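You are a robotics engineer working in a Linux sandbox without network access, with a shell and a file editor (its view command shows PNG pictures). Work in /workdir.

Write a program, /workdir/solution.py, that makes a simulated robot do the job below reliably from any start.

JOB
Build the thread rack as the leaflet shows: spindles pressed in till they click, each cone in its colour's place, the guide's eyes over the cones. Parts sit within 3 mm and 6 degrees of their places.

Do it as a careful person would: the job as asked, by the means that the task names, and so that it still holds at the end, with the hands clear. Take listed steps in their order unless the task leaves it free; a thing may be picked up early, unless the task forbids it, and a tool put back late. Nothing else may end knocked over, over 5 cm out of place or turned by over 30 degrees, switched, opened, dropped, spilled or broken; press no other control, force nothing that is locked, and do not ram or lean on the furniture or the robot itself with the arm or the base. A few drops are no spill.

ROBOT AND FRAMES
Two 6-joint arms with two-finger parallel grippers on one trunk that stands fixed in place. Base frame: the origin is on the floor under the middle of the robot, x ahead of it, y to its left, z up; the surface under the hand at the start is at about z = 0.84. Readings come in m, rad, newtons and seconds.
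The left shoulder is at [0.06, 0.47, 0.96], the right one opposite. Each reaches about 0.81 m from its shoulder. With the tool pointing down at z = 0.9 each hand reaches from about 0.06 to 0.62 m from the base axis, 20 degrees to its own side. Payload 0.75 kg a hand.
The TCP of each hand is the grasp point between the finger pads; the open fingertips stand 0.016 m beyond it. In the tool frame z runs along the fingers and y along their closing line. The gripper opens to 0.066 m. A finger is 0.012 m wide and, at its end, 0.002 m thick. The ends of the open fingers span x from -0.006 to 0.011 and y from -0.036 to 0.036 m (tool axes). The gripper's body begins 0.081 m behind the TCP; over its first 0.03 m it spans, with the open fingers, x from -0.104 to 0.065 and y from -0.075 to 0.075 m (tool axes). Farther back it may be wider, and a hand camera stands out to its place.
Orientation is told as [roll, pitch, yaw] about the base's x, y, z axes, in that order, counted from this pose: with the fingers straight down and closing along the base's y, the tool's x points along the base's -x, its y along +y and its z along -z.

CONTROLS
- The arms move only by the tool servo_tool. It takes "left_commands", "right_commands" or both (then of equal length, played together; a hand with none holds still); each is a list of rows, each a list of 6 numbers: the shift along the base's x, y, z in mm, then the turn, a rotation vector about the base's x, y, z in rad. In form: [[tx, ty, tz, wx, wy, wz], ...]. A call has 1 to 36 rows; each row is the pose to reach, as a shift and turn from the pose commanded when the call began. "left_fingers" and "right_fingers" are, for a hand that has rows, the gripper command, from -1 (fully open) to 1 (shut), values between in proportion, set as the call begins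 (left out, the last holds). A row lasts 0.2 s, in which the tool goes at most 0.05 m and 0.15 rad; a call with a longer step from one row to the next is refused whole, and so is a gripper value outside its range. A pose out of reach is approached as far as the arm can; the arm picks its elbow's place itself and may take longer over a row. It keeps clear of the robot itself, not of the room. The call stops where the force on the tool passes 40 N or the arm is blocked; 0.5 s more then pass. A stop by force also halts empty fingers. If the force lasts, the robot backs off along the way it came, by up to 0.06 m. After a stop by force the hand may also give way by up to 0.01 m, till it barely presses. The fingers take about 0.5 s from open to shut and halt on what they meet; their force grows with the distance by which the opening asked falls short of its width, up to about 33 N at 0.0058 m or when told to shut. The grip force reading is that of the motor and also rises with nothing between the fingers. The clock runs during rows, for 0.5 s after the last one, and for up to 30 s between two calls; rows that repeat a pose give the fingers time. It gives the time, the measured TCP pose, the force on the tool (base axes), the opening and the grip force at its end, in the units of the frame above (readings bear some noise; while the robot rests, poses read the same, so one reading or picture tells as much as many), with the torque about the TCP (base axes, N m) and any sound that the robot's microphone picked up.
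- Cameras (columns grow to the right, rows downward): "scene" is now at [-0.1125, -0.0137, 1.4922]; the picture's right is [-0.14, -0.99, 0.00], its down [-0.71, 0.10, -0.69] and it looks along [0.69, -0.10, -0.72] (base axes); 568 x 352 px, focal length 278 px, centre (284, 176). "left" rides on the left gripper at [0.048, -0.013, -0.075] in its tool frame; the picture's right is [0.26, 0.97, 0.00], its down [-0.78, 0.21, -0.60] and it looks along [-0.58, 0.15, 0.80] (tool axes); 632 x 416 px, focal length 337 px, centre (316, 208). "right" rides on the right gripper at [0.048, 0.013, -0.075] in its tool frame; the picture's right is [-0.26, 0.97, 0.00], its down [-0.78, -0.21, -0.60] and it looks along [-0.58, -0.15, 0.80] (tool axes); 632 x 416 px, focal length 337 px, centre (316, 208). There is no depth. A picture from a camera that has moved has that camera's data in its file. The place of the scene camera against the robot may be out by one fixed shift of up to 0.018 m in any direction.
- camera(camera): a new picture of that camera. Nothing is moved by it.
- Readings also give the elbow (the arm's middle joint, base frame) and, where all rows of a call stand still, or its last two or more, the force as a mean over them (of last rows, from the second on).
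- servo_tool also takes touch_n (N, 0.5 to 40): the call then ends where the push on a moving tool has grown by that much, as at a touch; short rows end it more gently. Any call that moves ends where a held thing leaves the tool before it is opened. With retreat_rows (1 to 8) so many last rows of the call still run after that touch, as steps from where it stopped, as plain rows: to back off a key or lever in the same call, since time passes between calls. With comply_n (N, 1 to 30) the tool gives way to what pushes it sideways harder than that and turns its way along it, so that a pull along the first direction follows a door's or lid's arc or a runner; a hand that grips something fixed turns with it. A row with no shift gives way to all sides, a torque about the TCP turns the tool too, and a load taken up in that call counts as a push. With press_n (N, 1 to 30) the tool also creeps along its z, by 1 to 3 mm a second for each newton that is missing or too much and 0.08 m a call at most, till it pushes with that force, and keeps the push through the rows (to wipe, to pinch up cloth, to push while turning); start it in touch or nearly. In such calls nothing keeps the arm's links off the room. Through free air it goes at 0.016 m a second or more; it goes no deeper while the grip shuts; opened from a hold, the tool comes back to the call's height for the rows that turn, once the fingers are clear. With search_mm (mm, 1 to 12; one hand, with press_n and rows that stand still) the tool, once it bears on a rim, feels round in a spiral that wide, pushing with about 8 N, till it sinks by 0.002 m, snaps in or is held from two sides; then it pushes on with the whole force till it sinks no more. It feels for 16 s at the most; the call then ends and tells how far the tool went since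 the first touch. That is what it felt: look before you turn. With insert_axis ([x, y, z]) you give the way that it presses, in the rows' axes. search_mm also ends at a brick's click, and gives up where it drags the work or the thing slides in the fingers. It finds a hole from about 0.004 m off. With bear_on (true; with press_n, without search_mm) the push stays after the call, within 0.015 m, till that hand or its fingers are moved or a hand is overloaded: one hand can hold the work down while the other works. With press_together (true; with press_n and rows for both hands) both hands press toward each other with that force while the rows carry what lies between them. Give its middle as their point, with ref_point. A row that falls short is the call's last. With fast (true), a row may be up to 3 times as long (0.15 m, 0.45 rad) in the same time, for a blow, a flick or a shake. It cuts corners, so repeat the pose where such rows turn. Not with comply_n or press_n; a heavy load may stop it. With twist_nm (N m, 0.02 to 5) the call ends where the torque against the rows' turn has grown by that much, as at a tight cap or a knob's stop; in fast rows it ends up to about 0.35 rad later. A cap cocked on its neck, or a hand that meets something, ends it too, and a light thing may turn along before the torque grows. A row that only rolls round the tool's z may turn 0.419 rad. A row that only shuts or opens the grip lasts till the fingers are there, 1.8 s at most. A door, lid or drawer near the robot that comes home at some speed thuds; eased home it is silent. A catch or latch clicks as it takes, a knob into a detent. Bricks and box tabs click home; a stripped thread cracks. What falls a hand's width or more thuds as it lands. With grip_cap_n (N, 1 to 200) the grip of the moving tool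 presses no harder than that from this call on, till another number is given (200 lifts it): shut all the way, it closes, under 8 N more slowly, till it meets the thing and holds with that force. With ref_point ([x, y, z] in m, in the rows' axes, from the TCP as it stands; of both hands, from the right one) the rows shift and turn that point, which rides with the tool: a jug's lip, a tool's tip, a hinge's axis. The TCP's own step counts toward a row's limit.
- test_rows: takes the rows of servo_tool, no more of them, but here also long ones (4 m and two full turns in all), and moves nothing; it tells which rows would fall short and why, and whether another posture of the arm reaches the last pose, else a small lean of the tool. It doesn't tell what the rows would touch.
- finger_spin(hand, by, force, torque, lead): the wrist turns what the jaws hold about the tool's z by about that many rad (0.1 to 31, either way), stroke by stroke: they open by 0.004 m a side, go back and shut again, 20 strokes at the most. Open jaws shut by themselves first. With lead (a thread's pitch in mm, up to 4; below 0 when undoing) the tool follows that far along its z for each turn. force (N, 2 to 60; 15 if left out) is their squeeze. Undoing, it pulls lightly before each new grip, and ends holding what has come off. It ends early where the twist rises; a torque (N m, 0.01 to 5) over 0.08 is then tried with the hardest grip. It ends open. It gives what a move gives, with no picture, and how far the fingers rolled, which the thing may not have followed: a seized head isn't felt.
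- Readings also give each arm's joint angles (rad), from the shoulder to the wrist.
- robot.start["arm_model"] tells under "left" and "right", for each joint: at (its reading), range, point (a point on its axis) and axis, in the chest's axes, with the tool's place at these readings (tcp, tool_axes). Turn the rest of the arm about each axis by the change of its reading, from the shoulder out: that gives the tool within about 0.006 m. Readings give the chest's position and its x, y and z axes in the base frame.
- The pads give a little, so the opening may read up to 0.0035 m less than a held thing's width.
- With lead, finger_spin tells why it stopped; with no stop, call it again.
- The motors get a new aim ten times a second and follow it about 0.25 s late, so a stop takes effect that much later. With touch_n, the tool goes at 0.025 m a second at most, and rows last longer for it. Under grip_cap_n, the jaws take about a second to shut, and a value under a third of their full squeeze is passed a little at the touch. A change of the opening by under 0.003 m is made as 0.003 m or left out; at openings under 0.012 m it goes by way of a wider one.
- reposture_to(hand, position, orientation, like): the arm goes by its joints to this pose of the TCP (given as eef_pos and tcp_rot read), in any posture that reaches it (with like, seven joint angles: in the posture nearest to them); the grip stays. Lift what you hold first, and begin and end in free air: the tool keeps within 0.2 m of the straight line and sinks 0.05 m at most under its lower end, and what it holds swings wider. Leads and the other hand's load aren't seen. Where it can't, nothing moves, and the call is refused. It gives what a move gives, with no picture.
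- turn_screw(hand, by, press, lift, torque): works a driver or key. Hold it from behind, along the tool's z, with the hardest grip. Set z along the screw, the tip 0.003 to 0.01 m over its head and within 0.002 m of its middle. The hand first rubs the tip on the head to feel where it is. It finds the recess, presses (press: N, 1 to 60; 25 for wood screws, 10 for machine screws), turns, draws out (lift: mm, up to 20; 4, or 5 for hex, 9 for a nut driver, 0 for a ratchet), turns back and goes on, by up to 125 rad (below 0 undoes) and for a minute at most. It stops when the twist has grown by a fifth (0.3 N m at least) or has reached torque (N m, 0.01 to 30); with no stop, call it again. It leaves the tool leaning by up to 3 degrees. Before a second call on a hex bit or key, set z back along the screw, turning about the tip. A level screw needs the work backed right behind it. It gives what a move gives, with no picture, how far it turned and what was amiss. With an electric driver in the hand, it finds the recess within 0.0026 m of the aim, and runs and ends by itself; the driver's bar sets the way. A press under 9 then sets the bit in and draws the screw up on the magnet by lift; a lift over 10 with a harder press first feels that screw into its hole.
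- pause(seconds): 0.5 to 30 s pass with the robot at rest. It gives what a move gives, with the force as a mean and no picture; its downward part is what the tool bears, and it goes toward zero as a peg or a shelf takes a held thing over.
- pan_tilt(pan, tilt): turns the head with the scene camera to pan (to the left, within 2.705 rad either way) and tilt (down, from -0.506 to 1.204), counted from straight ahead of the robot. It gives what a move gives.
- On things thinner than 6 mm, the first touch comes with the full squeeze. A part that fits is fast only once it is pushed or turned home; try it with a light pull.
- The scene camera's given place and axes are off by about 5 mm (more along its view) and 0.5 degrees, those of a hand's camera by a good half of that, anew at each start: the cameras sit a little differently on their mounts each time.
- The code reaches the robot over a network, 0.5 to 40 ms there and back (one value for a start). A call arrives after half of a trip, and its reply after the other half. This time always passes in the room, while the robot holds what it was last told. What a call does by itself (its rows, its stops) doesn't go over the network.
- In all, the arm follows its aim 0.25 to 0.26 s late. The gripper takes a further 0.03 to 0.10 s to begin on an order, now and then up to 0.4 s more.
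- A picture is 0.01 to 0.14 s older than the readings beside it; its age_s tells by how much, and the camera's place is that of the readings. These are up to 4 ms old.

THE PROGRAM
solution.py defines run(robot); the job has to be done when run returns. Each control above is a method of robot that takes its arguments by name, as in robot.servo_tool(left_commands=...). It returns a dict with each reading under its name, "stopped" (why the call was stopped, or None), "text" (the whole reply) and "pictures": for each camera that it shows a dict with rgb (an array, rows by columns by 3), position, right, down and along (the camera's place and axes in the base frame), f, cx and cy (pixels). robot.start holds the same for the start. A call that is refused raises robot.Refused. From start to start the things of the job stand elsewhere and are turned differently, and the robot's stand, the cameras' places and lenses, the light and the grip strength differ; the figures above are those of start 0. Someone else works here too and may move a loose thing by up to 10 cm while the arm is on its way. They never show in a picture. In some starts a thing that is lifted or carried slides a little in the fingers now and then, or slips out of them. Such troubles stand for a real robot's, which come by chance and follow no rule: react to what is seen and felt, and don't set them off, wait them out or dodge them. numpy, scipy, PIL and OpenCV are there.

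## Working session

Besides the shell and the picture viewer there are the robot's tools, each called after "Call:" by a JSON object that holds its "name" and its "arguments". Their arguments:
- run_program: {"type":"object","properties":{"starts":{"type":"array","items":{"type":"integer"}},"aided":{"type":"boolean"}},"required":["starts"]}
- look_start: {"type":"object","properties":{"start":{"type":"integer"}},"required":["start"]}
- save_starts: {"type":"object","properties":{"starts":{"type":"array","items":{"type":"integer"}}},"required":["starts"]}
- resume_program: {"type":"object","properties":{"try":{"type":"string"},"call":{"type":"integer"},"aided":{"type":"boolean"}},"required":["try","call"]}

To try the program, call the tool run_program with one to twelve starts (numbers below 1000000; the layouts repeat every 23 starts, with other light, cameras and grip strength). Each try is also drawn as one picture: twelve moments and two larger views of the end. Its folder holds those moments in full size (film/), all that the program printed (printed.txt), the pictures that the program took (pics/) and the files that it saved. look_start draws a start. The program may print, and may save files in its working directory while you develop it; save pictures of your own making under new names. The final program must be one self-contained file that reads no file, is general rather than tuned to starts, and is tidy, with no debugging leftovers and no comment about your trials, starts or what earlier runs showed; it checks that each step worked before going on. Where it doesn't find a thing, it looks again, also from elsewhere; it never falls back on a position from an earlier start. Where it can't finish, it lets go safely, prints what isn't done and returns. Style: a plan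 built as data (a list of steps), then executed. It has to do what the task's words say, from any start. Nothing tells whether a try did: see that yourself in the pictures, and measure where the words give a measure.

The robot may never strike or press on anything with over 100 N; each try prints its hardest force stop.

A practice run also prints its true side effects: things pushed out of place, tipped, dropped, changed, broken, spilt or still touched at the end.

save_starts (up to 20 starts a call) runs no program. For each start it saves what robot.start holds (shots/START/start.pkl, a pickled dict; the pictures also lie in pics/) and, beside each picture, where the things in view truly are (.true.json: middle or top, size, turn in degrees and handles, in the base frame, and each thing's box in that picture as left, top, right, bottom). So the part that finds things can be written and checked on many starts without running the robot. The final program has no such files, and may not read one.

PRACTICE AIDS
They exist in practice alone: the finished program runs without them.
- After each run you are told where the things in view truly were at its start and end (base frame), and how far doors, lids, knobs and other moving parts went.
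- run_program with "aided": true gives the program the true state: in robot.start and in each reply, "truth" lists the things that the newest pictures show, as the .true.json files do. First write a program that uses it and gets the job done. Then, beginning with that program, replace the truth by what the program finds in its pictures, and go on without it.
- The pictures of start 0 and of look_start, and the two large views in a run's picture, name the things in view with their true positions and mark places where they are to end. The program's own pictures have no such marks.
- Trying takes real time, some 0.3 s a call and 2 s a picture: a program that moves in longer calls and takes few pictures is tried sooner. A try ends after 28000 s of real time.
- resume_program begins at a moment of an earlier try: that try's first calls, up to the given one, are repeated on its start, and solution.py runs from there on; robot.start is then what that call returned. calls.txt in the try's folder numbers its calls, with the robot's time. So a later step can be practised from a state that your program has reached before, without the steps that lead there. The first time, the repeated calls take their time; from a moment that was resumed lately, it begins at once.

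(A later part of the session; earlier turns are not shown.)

View /workdir/v/a.png

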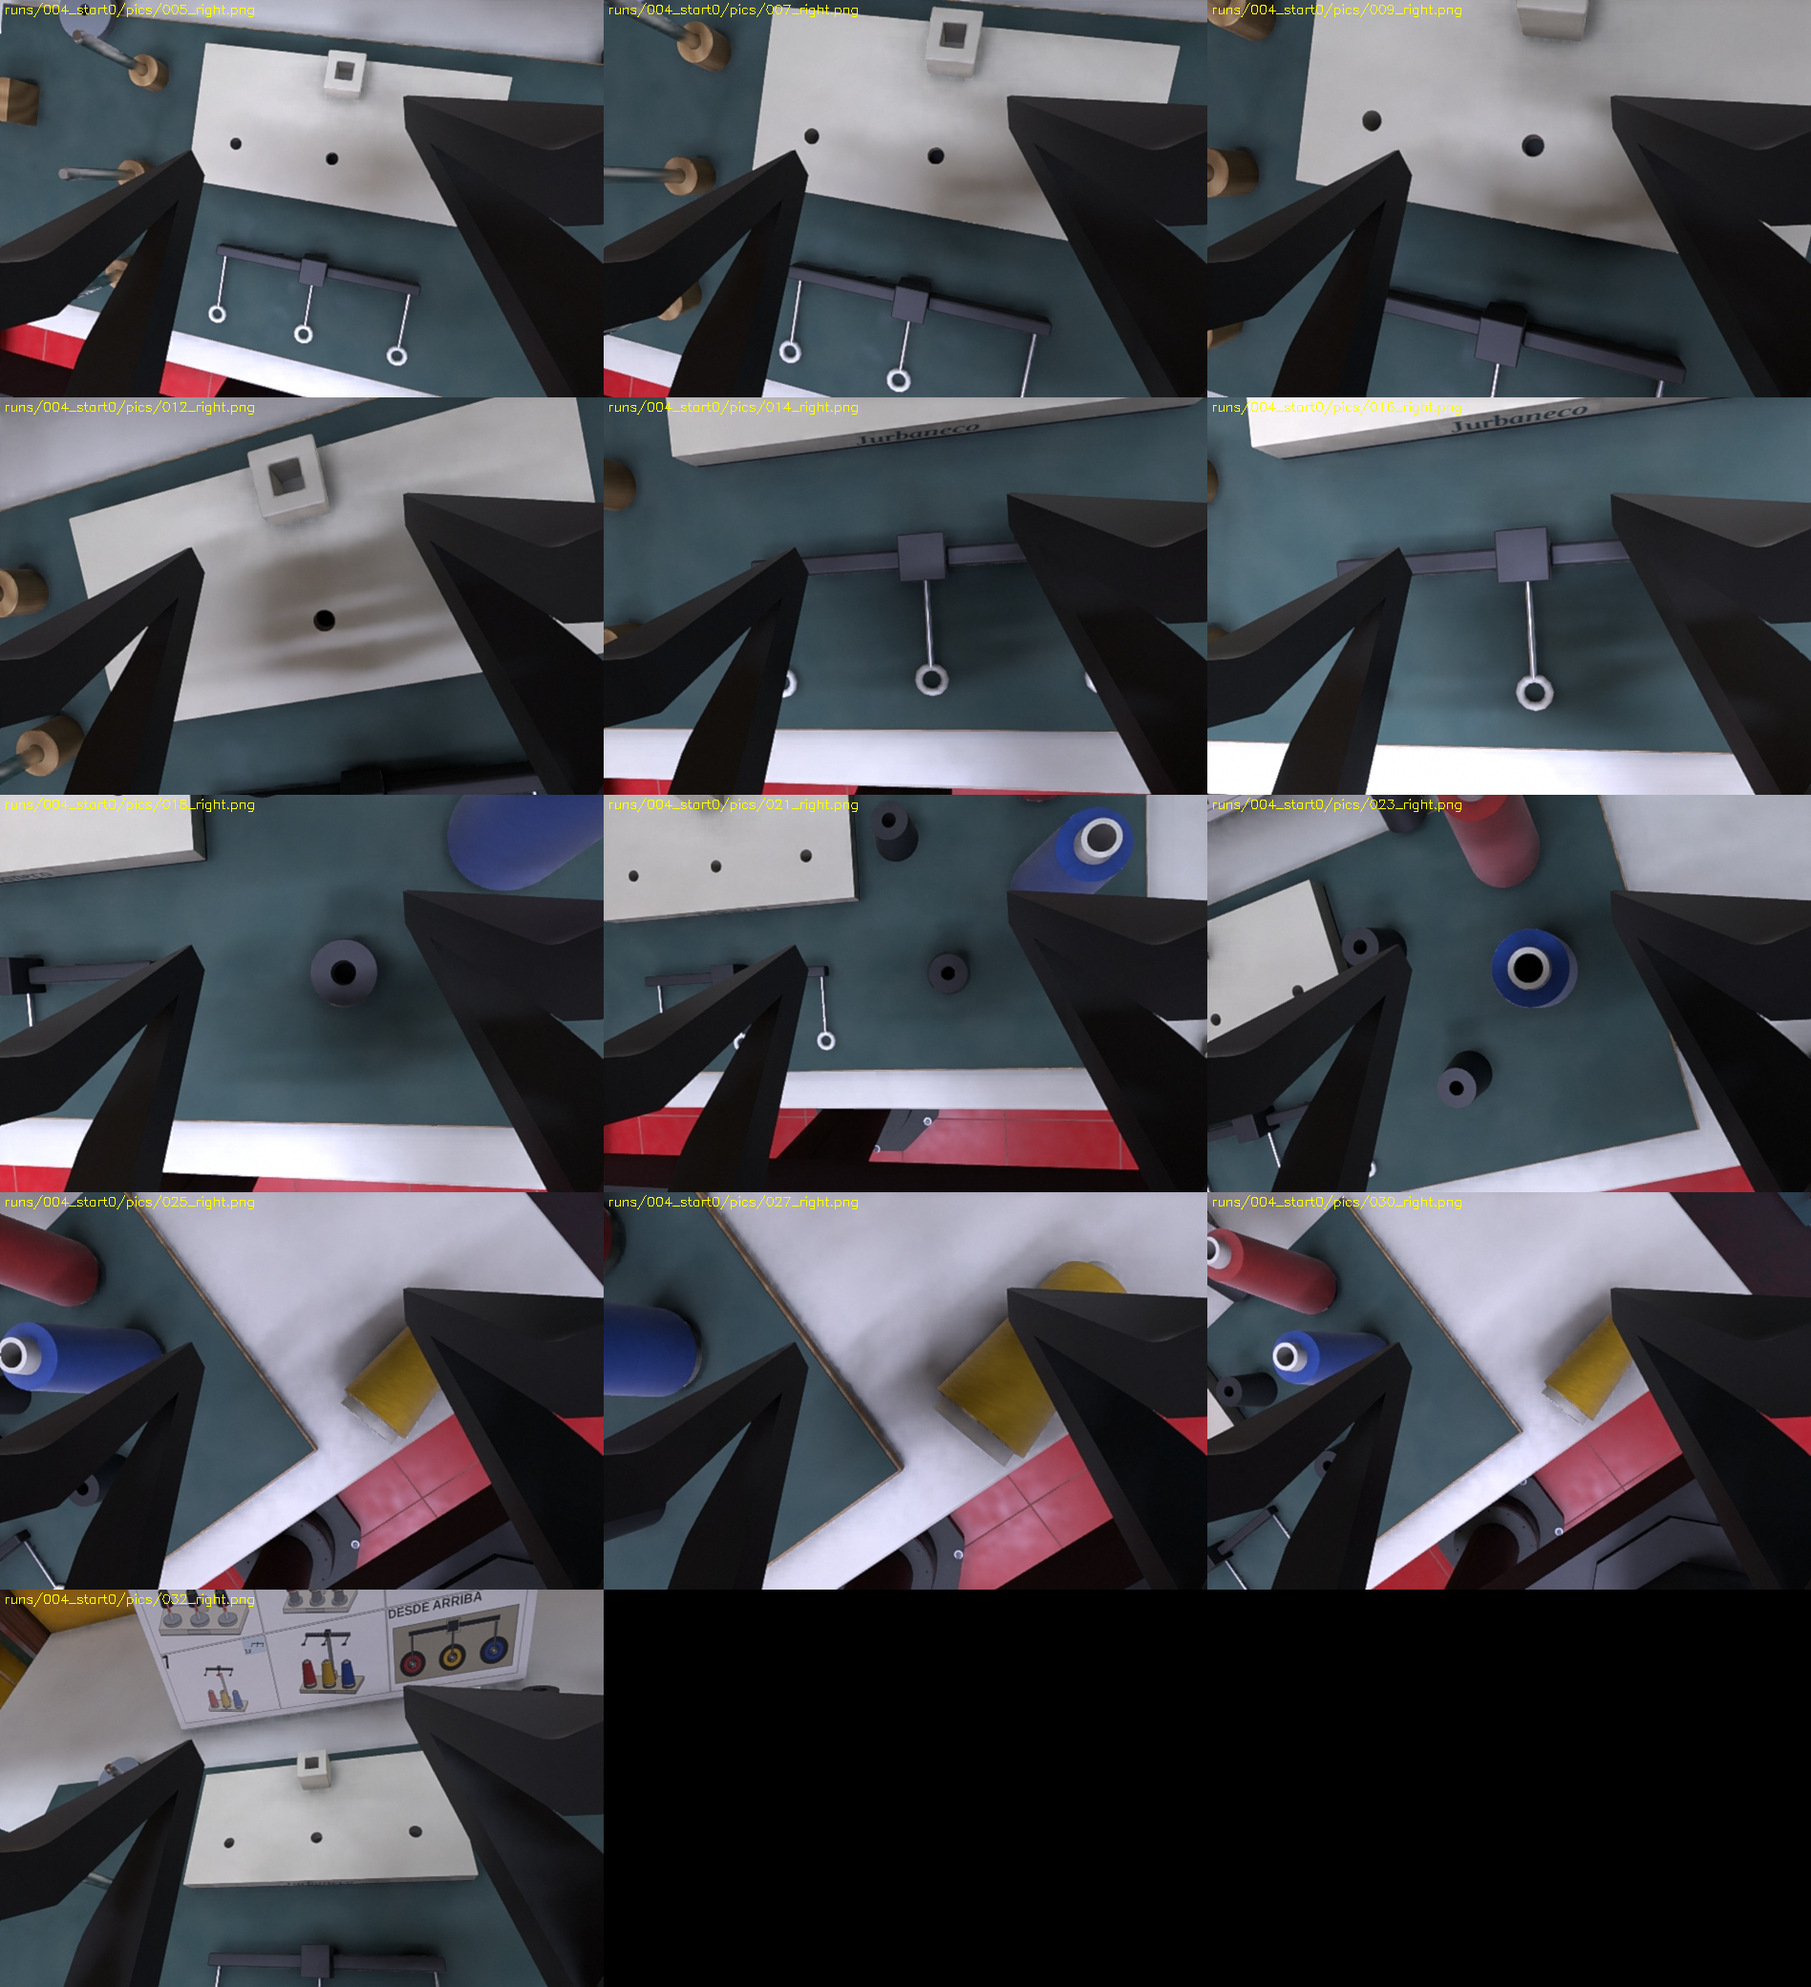

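View /workdir/v/b.png

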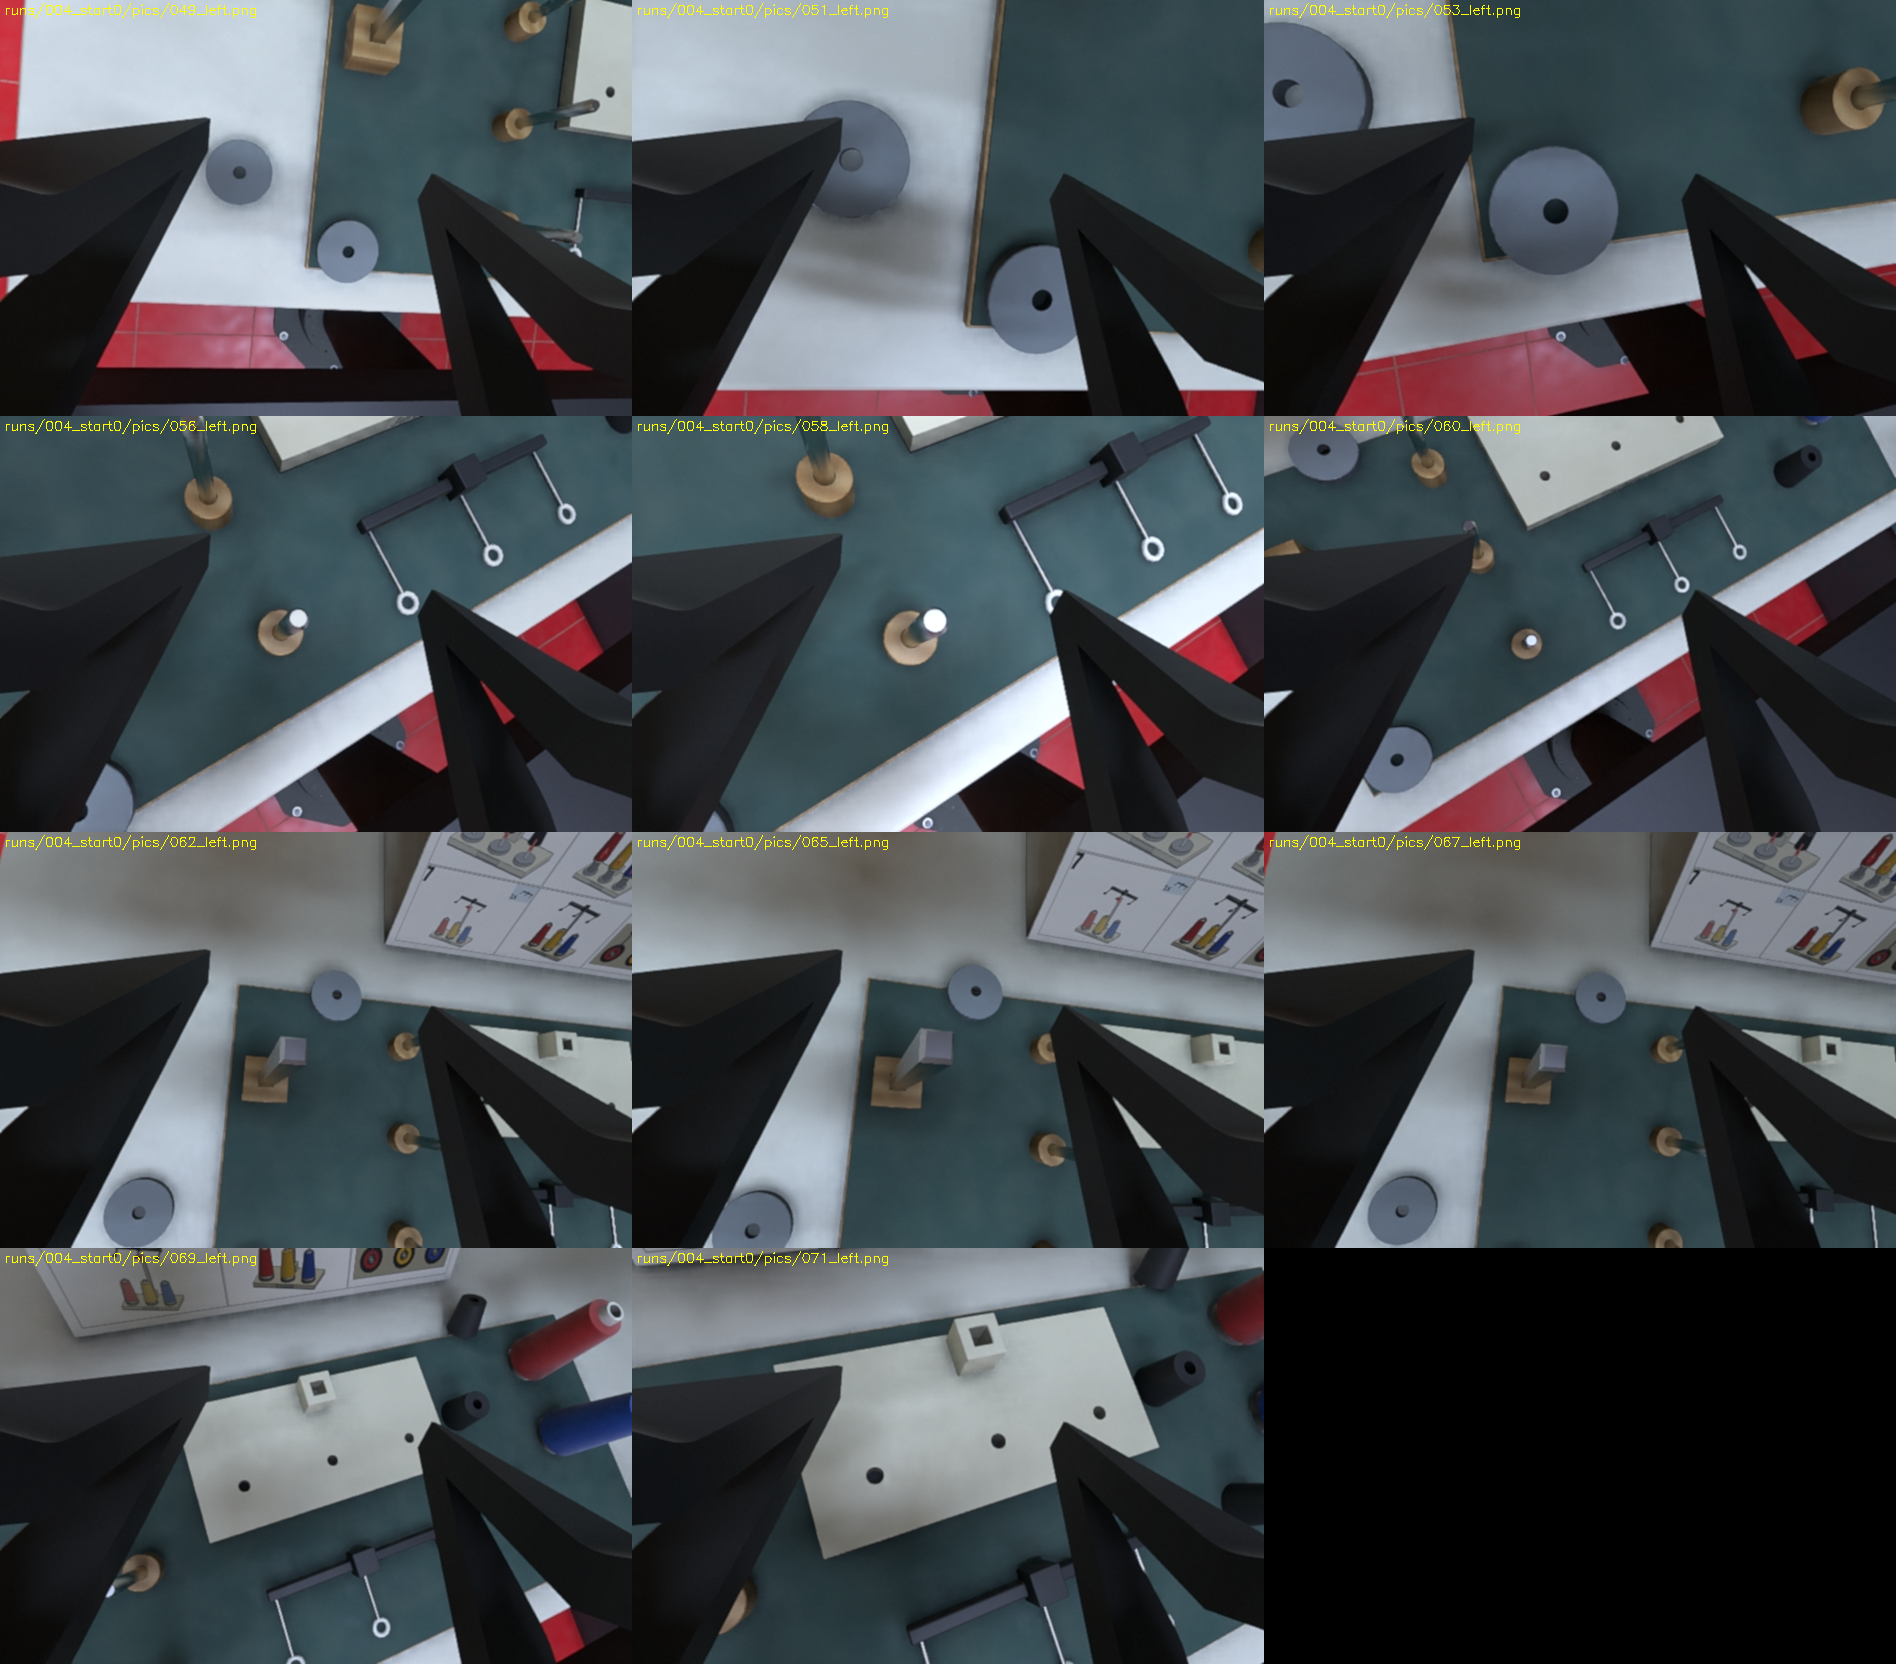

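View /workdir/v/c.png

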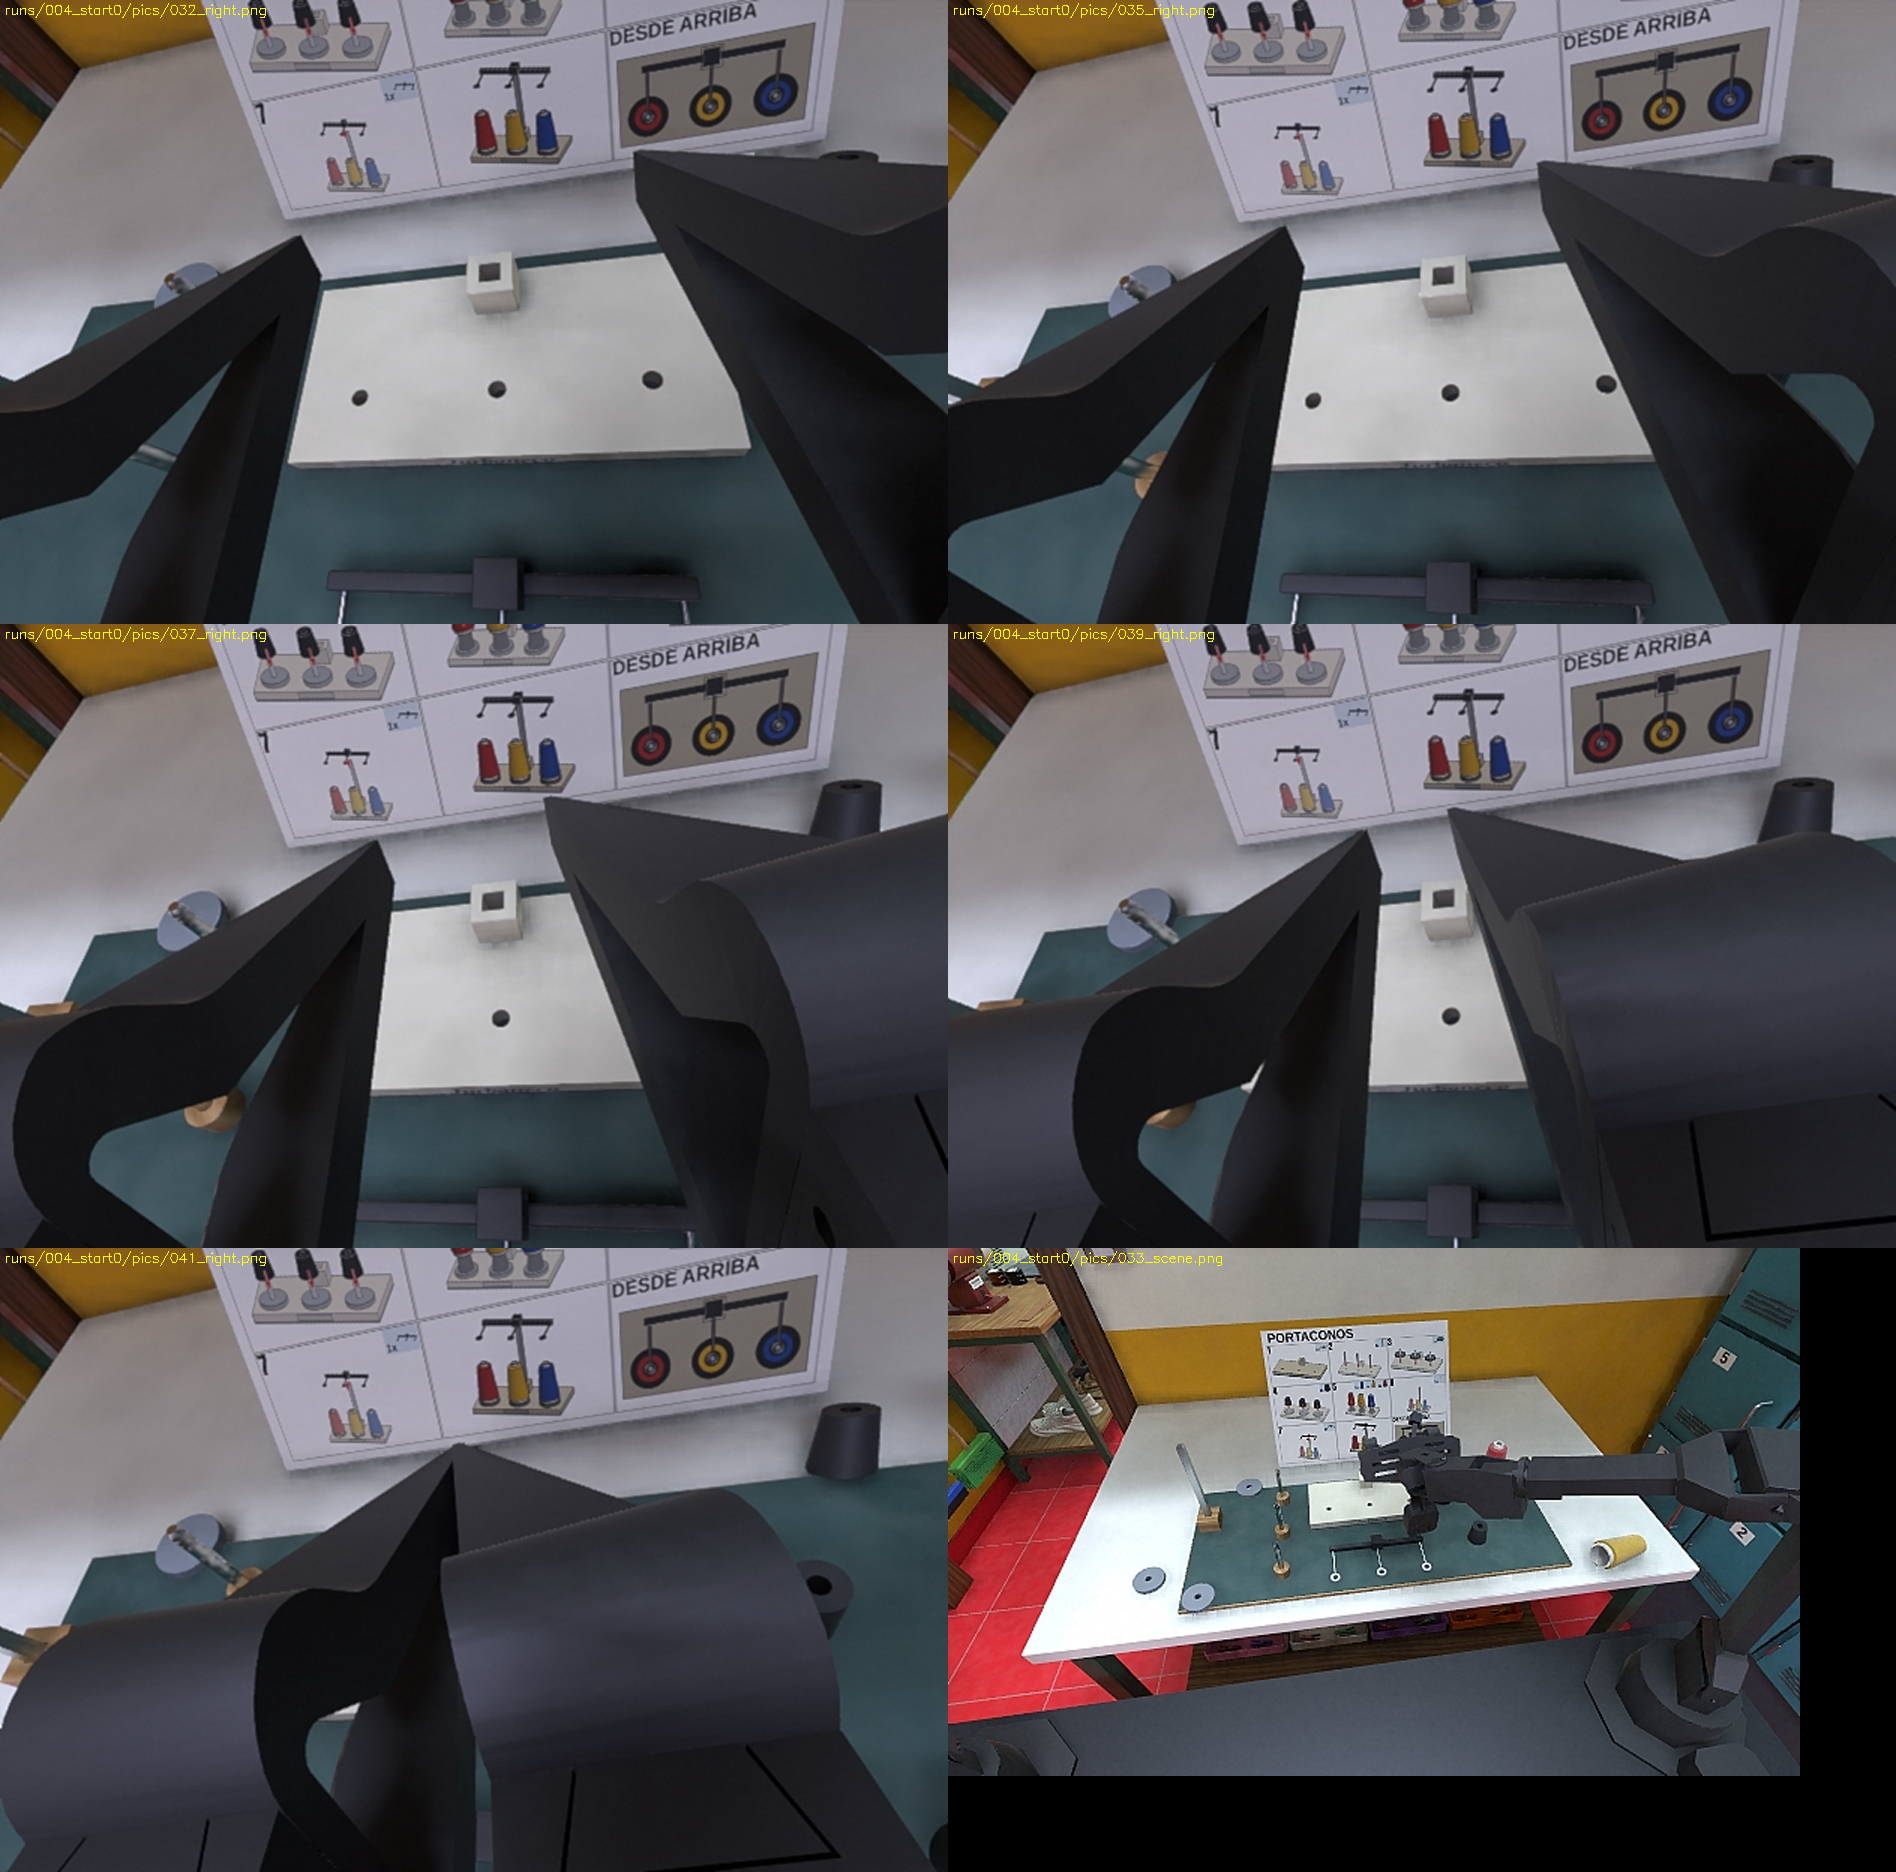

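```bash
cd /workdir; cat > zoom.py <<'E'
import cv2,numpy as np
def zoom(items,out,cols=3,size=480,gamma=1.0):
    ims=[]
    for f,cx,cy,r in items:
        im=cv2.imread(f) if isinstance(f,str) else f
        s=size/(2*r)
        M=np.array([[s,0,-(cx-r)*s],[0,s,-(cy-r)*s]])
        z=cv2.warpAffine(im,M,(size,size),flags=cv2.INTER_CUBIC)
        z=(255*(z/255.)**gamma).astype(np.uint8)
        ims.append(z)
    rows=(len(ims)+cols-1)//cols
    M=np.zeros((rows*size,cols*size,3),np.uint8)
    for k,i in enumerate(ims): M[k//cols*size:(k//cols+1)*size,k%cols*size:(k%cols+1)*size]=i
    cv2.imwrite(out,M)
E
python3 -c "
from zoom import *
P='runs/004_start0/pics/'
zoom([(P+'009_right.png',341,152,25),(P+'012_right.png',300,85,55),(P+'016_right.png',330,165,55),(P+'018_right.png',358,186,50),(P+'023_right.png',340,180,60),(P+'027_right.png',400,220,80),(P+'058_left.png',285,215,45),(P+'065_left.png',280,230,55),(P+'025_right.png',60,170,60),(P+'071_left.png',540,130,50),(P+'005_right.png',110,60,60),(P+'069_left.png',560,90,70)],'v/a.png',4,400,0.7)"
```

```text
(no output)
```

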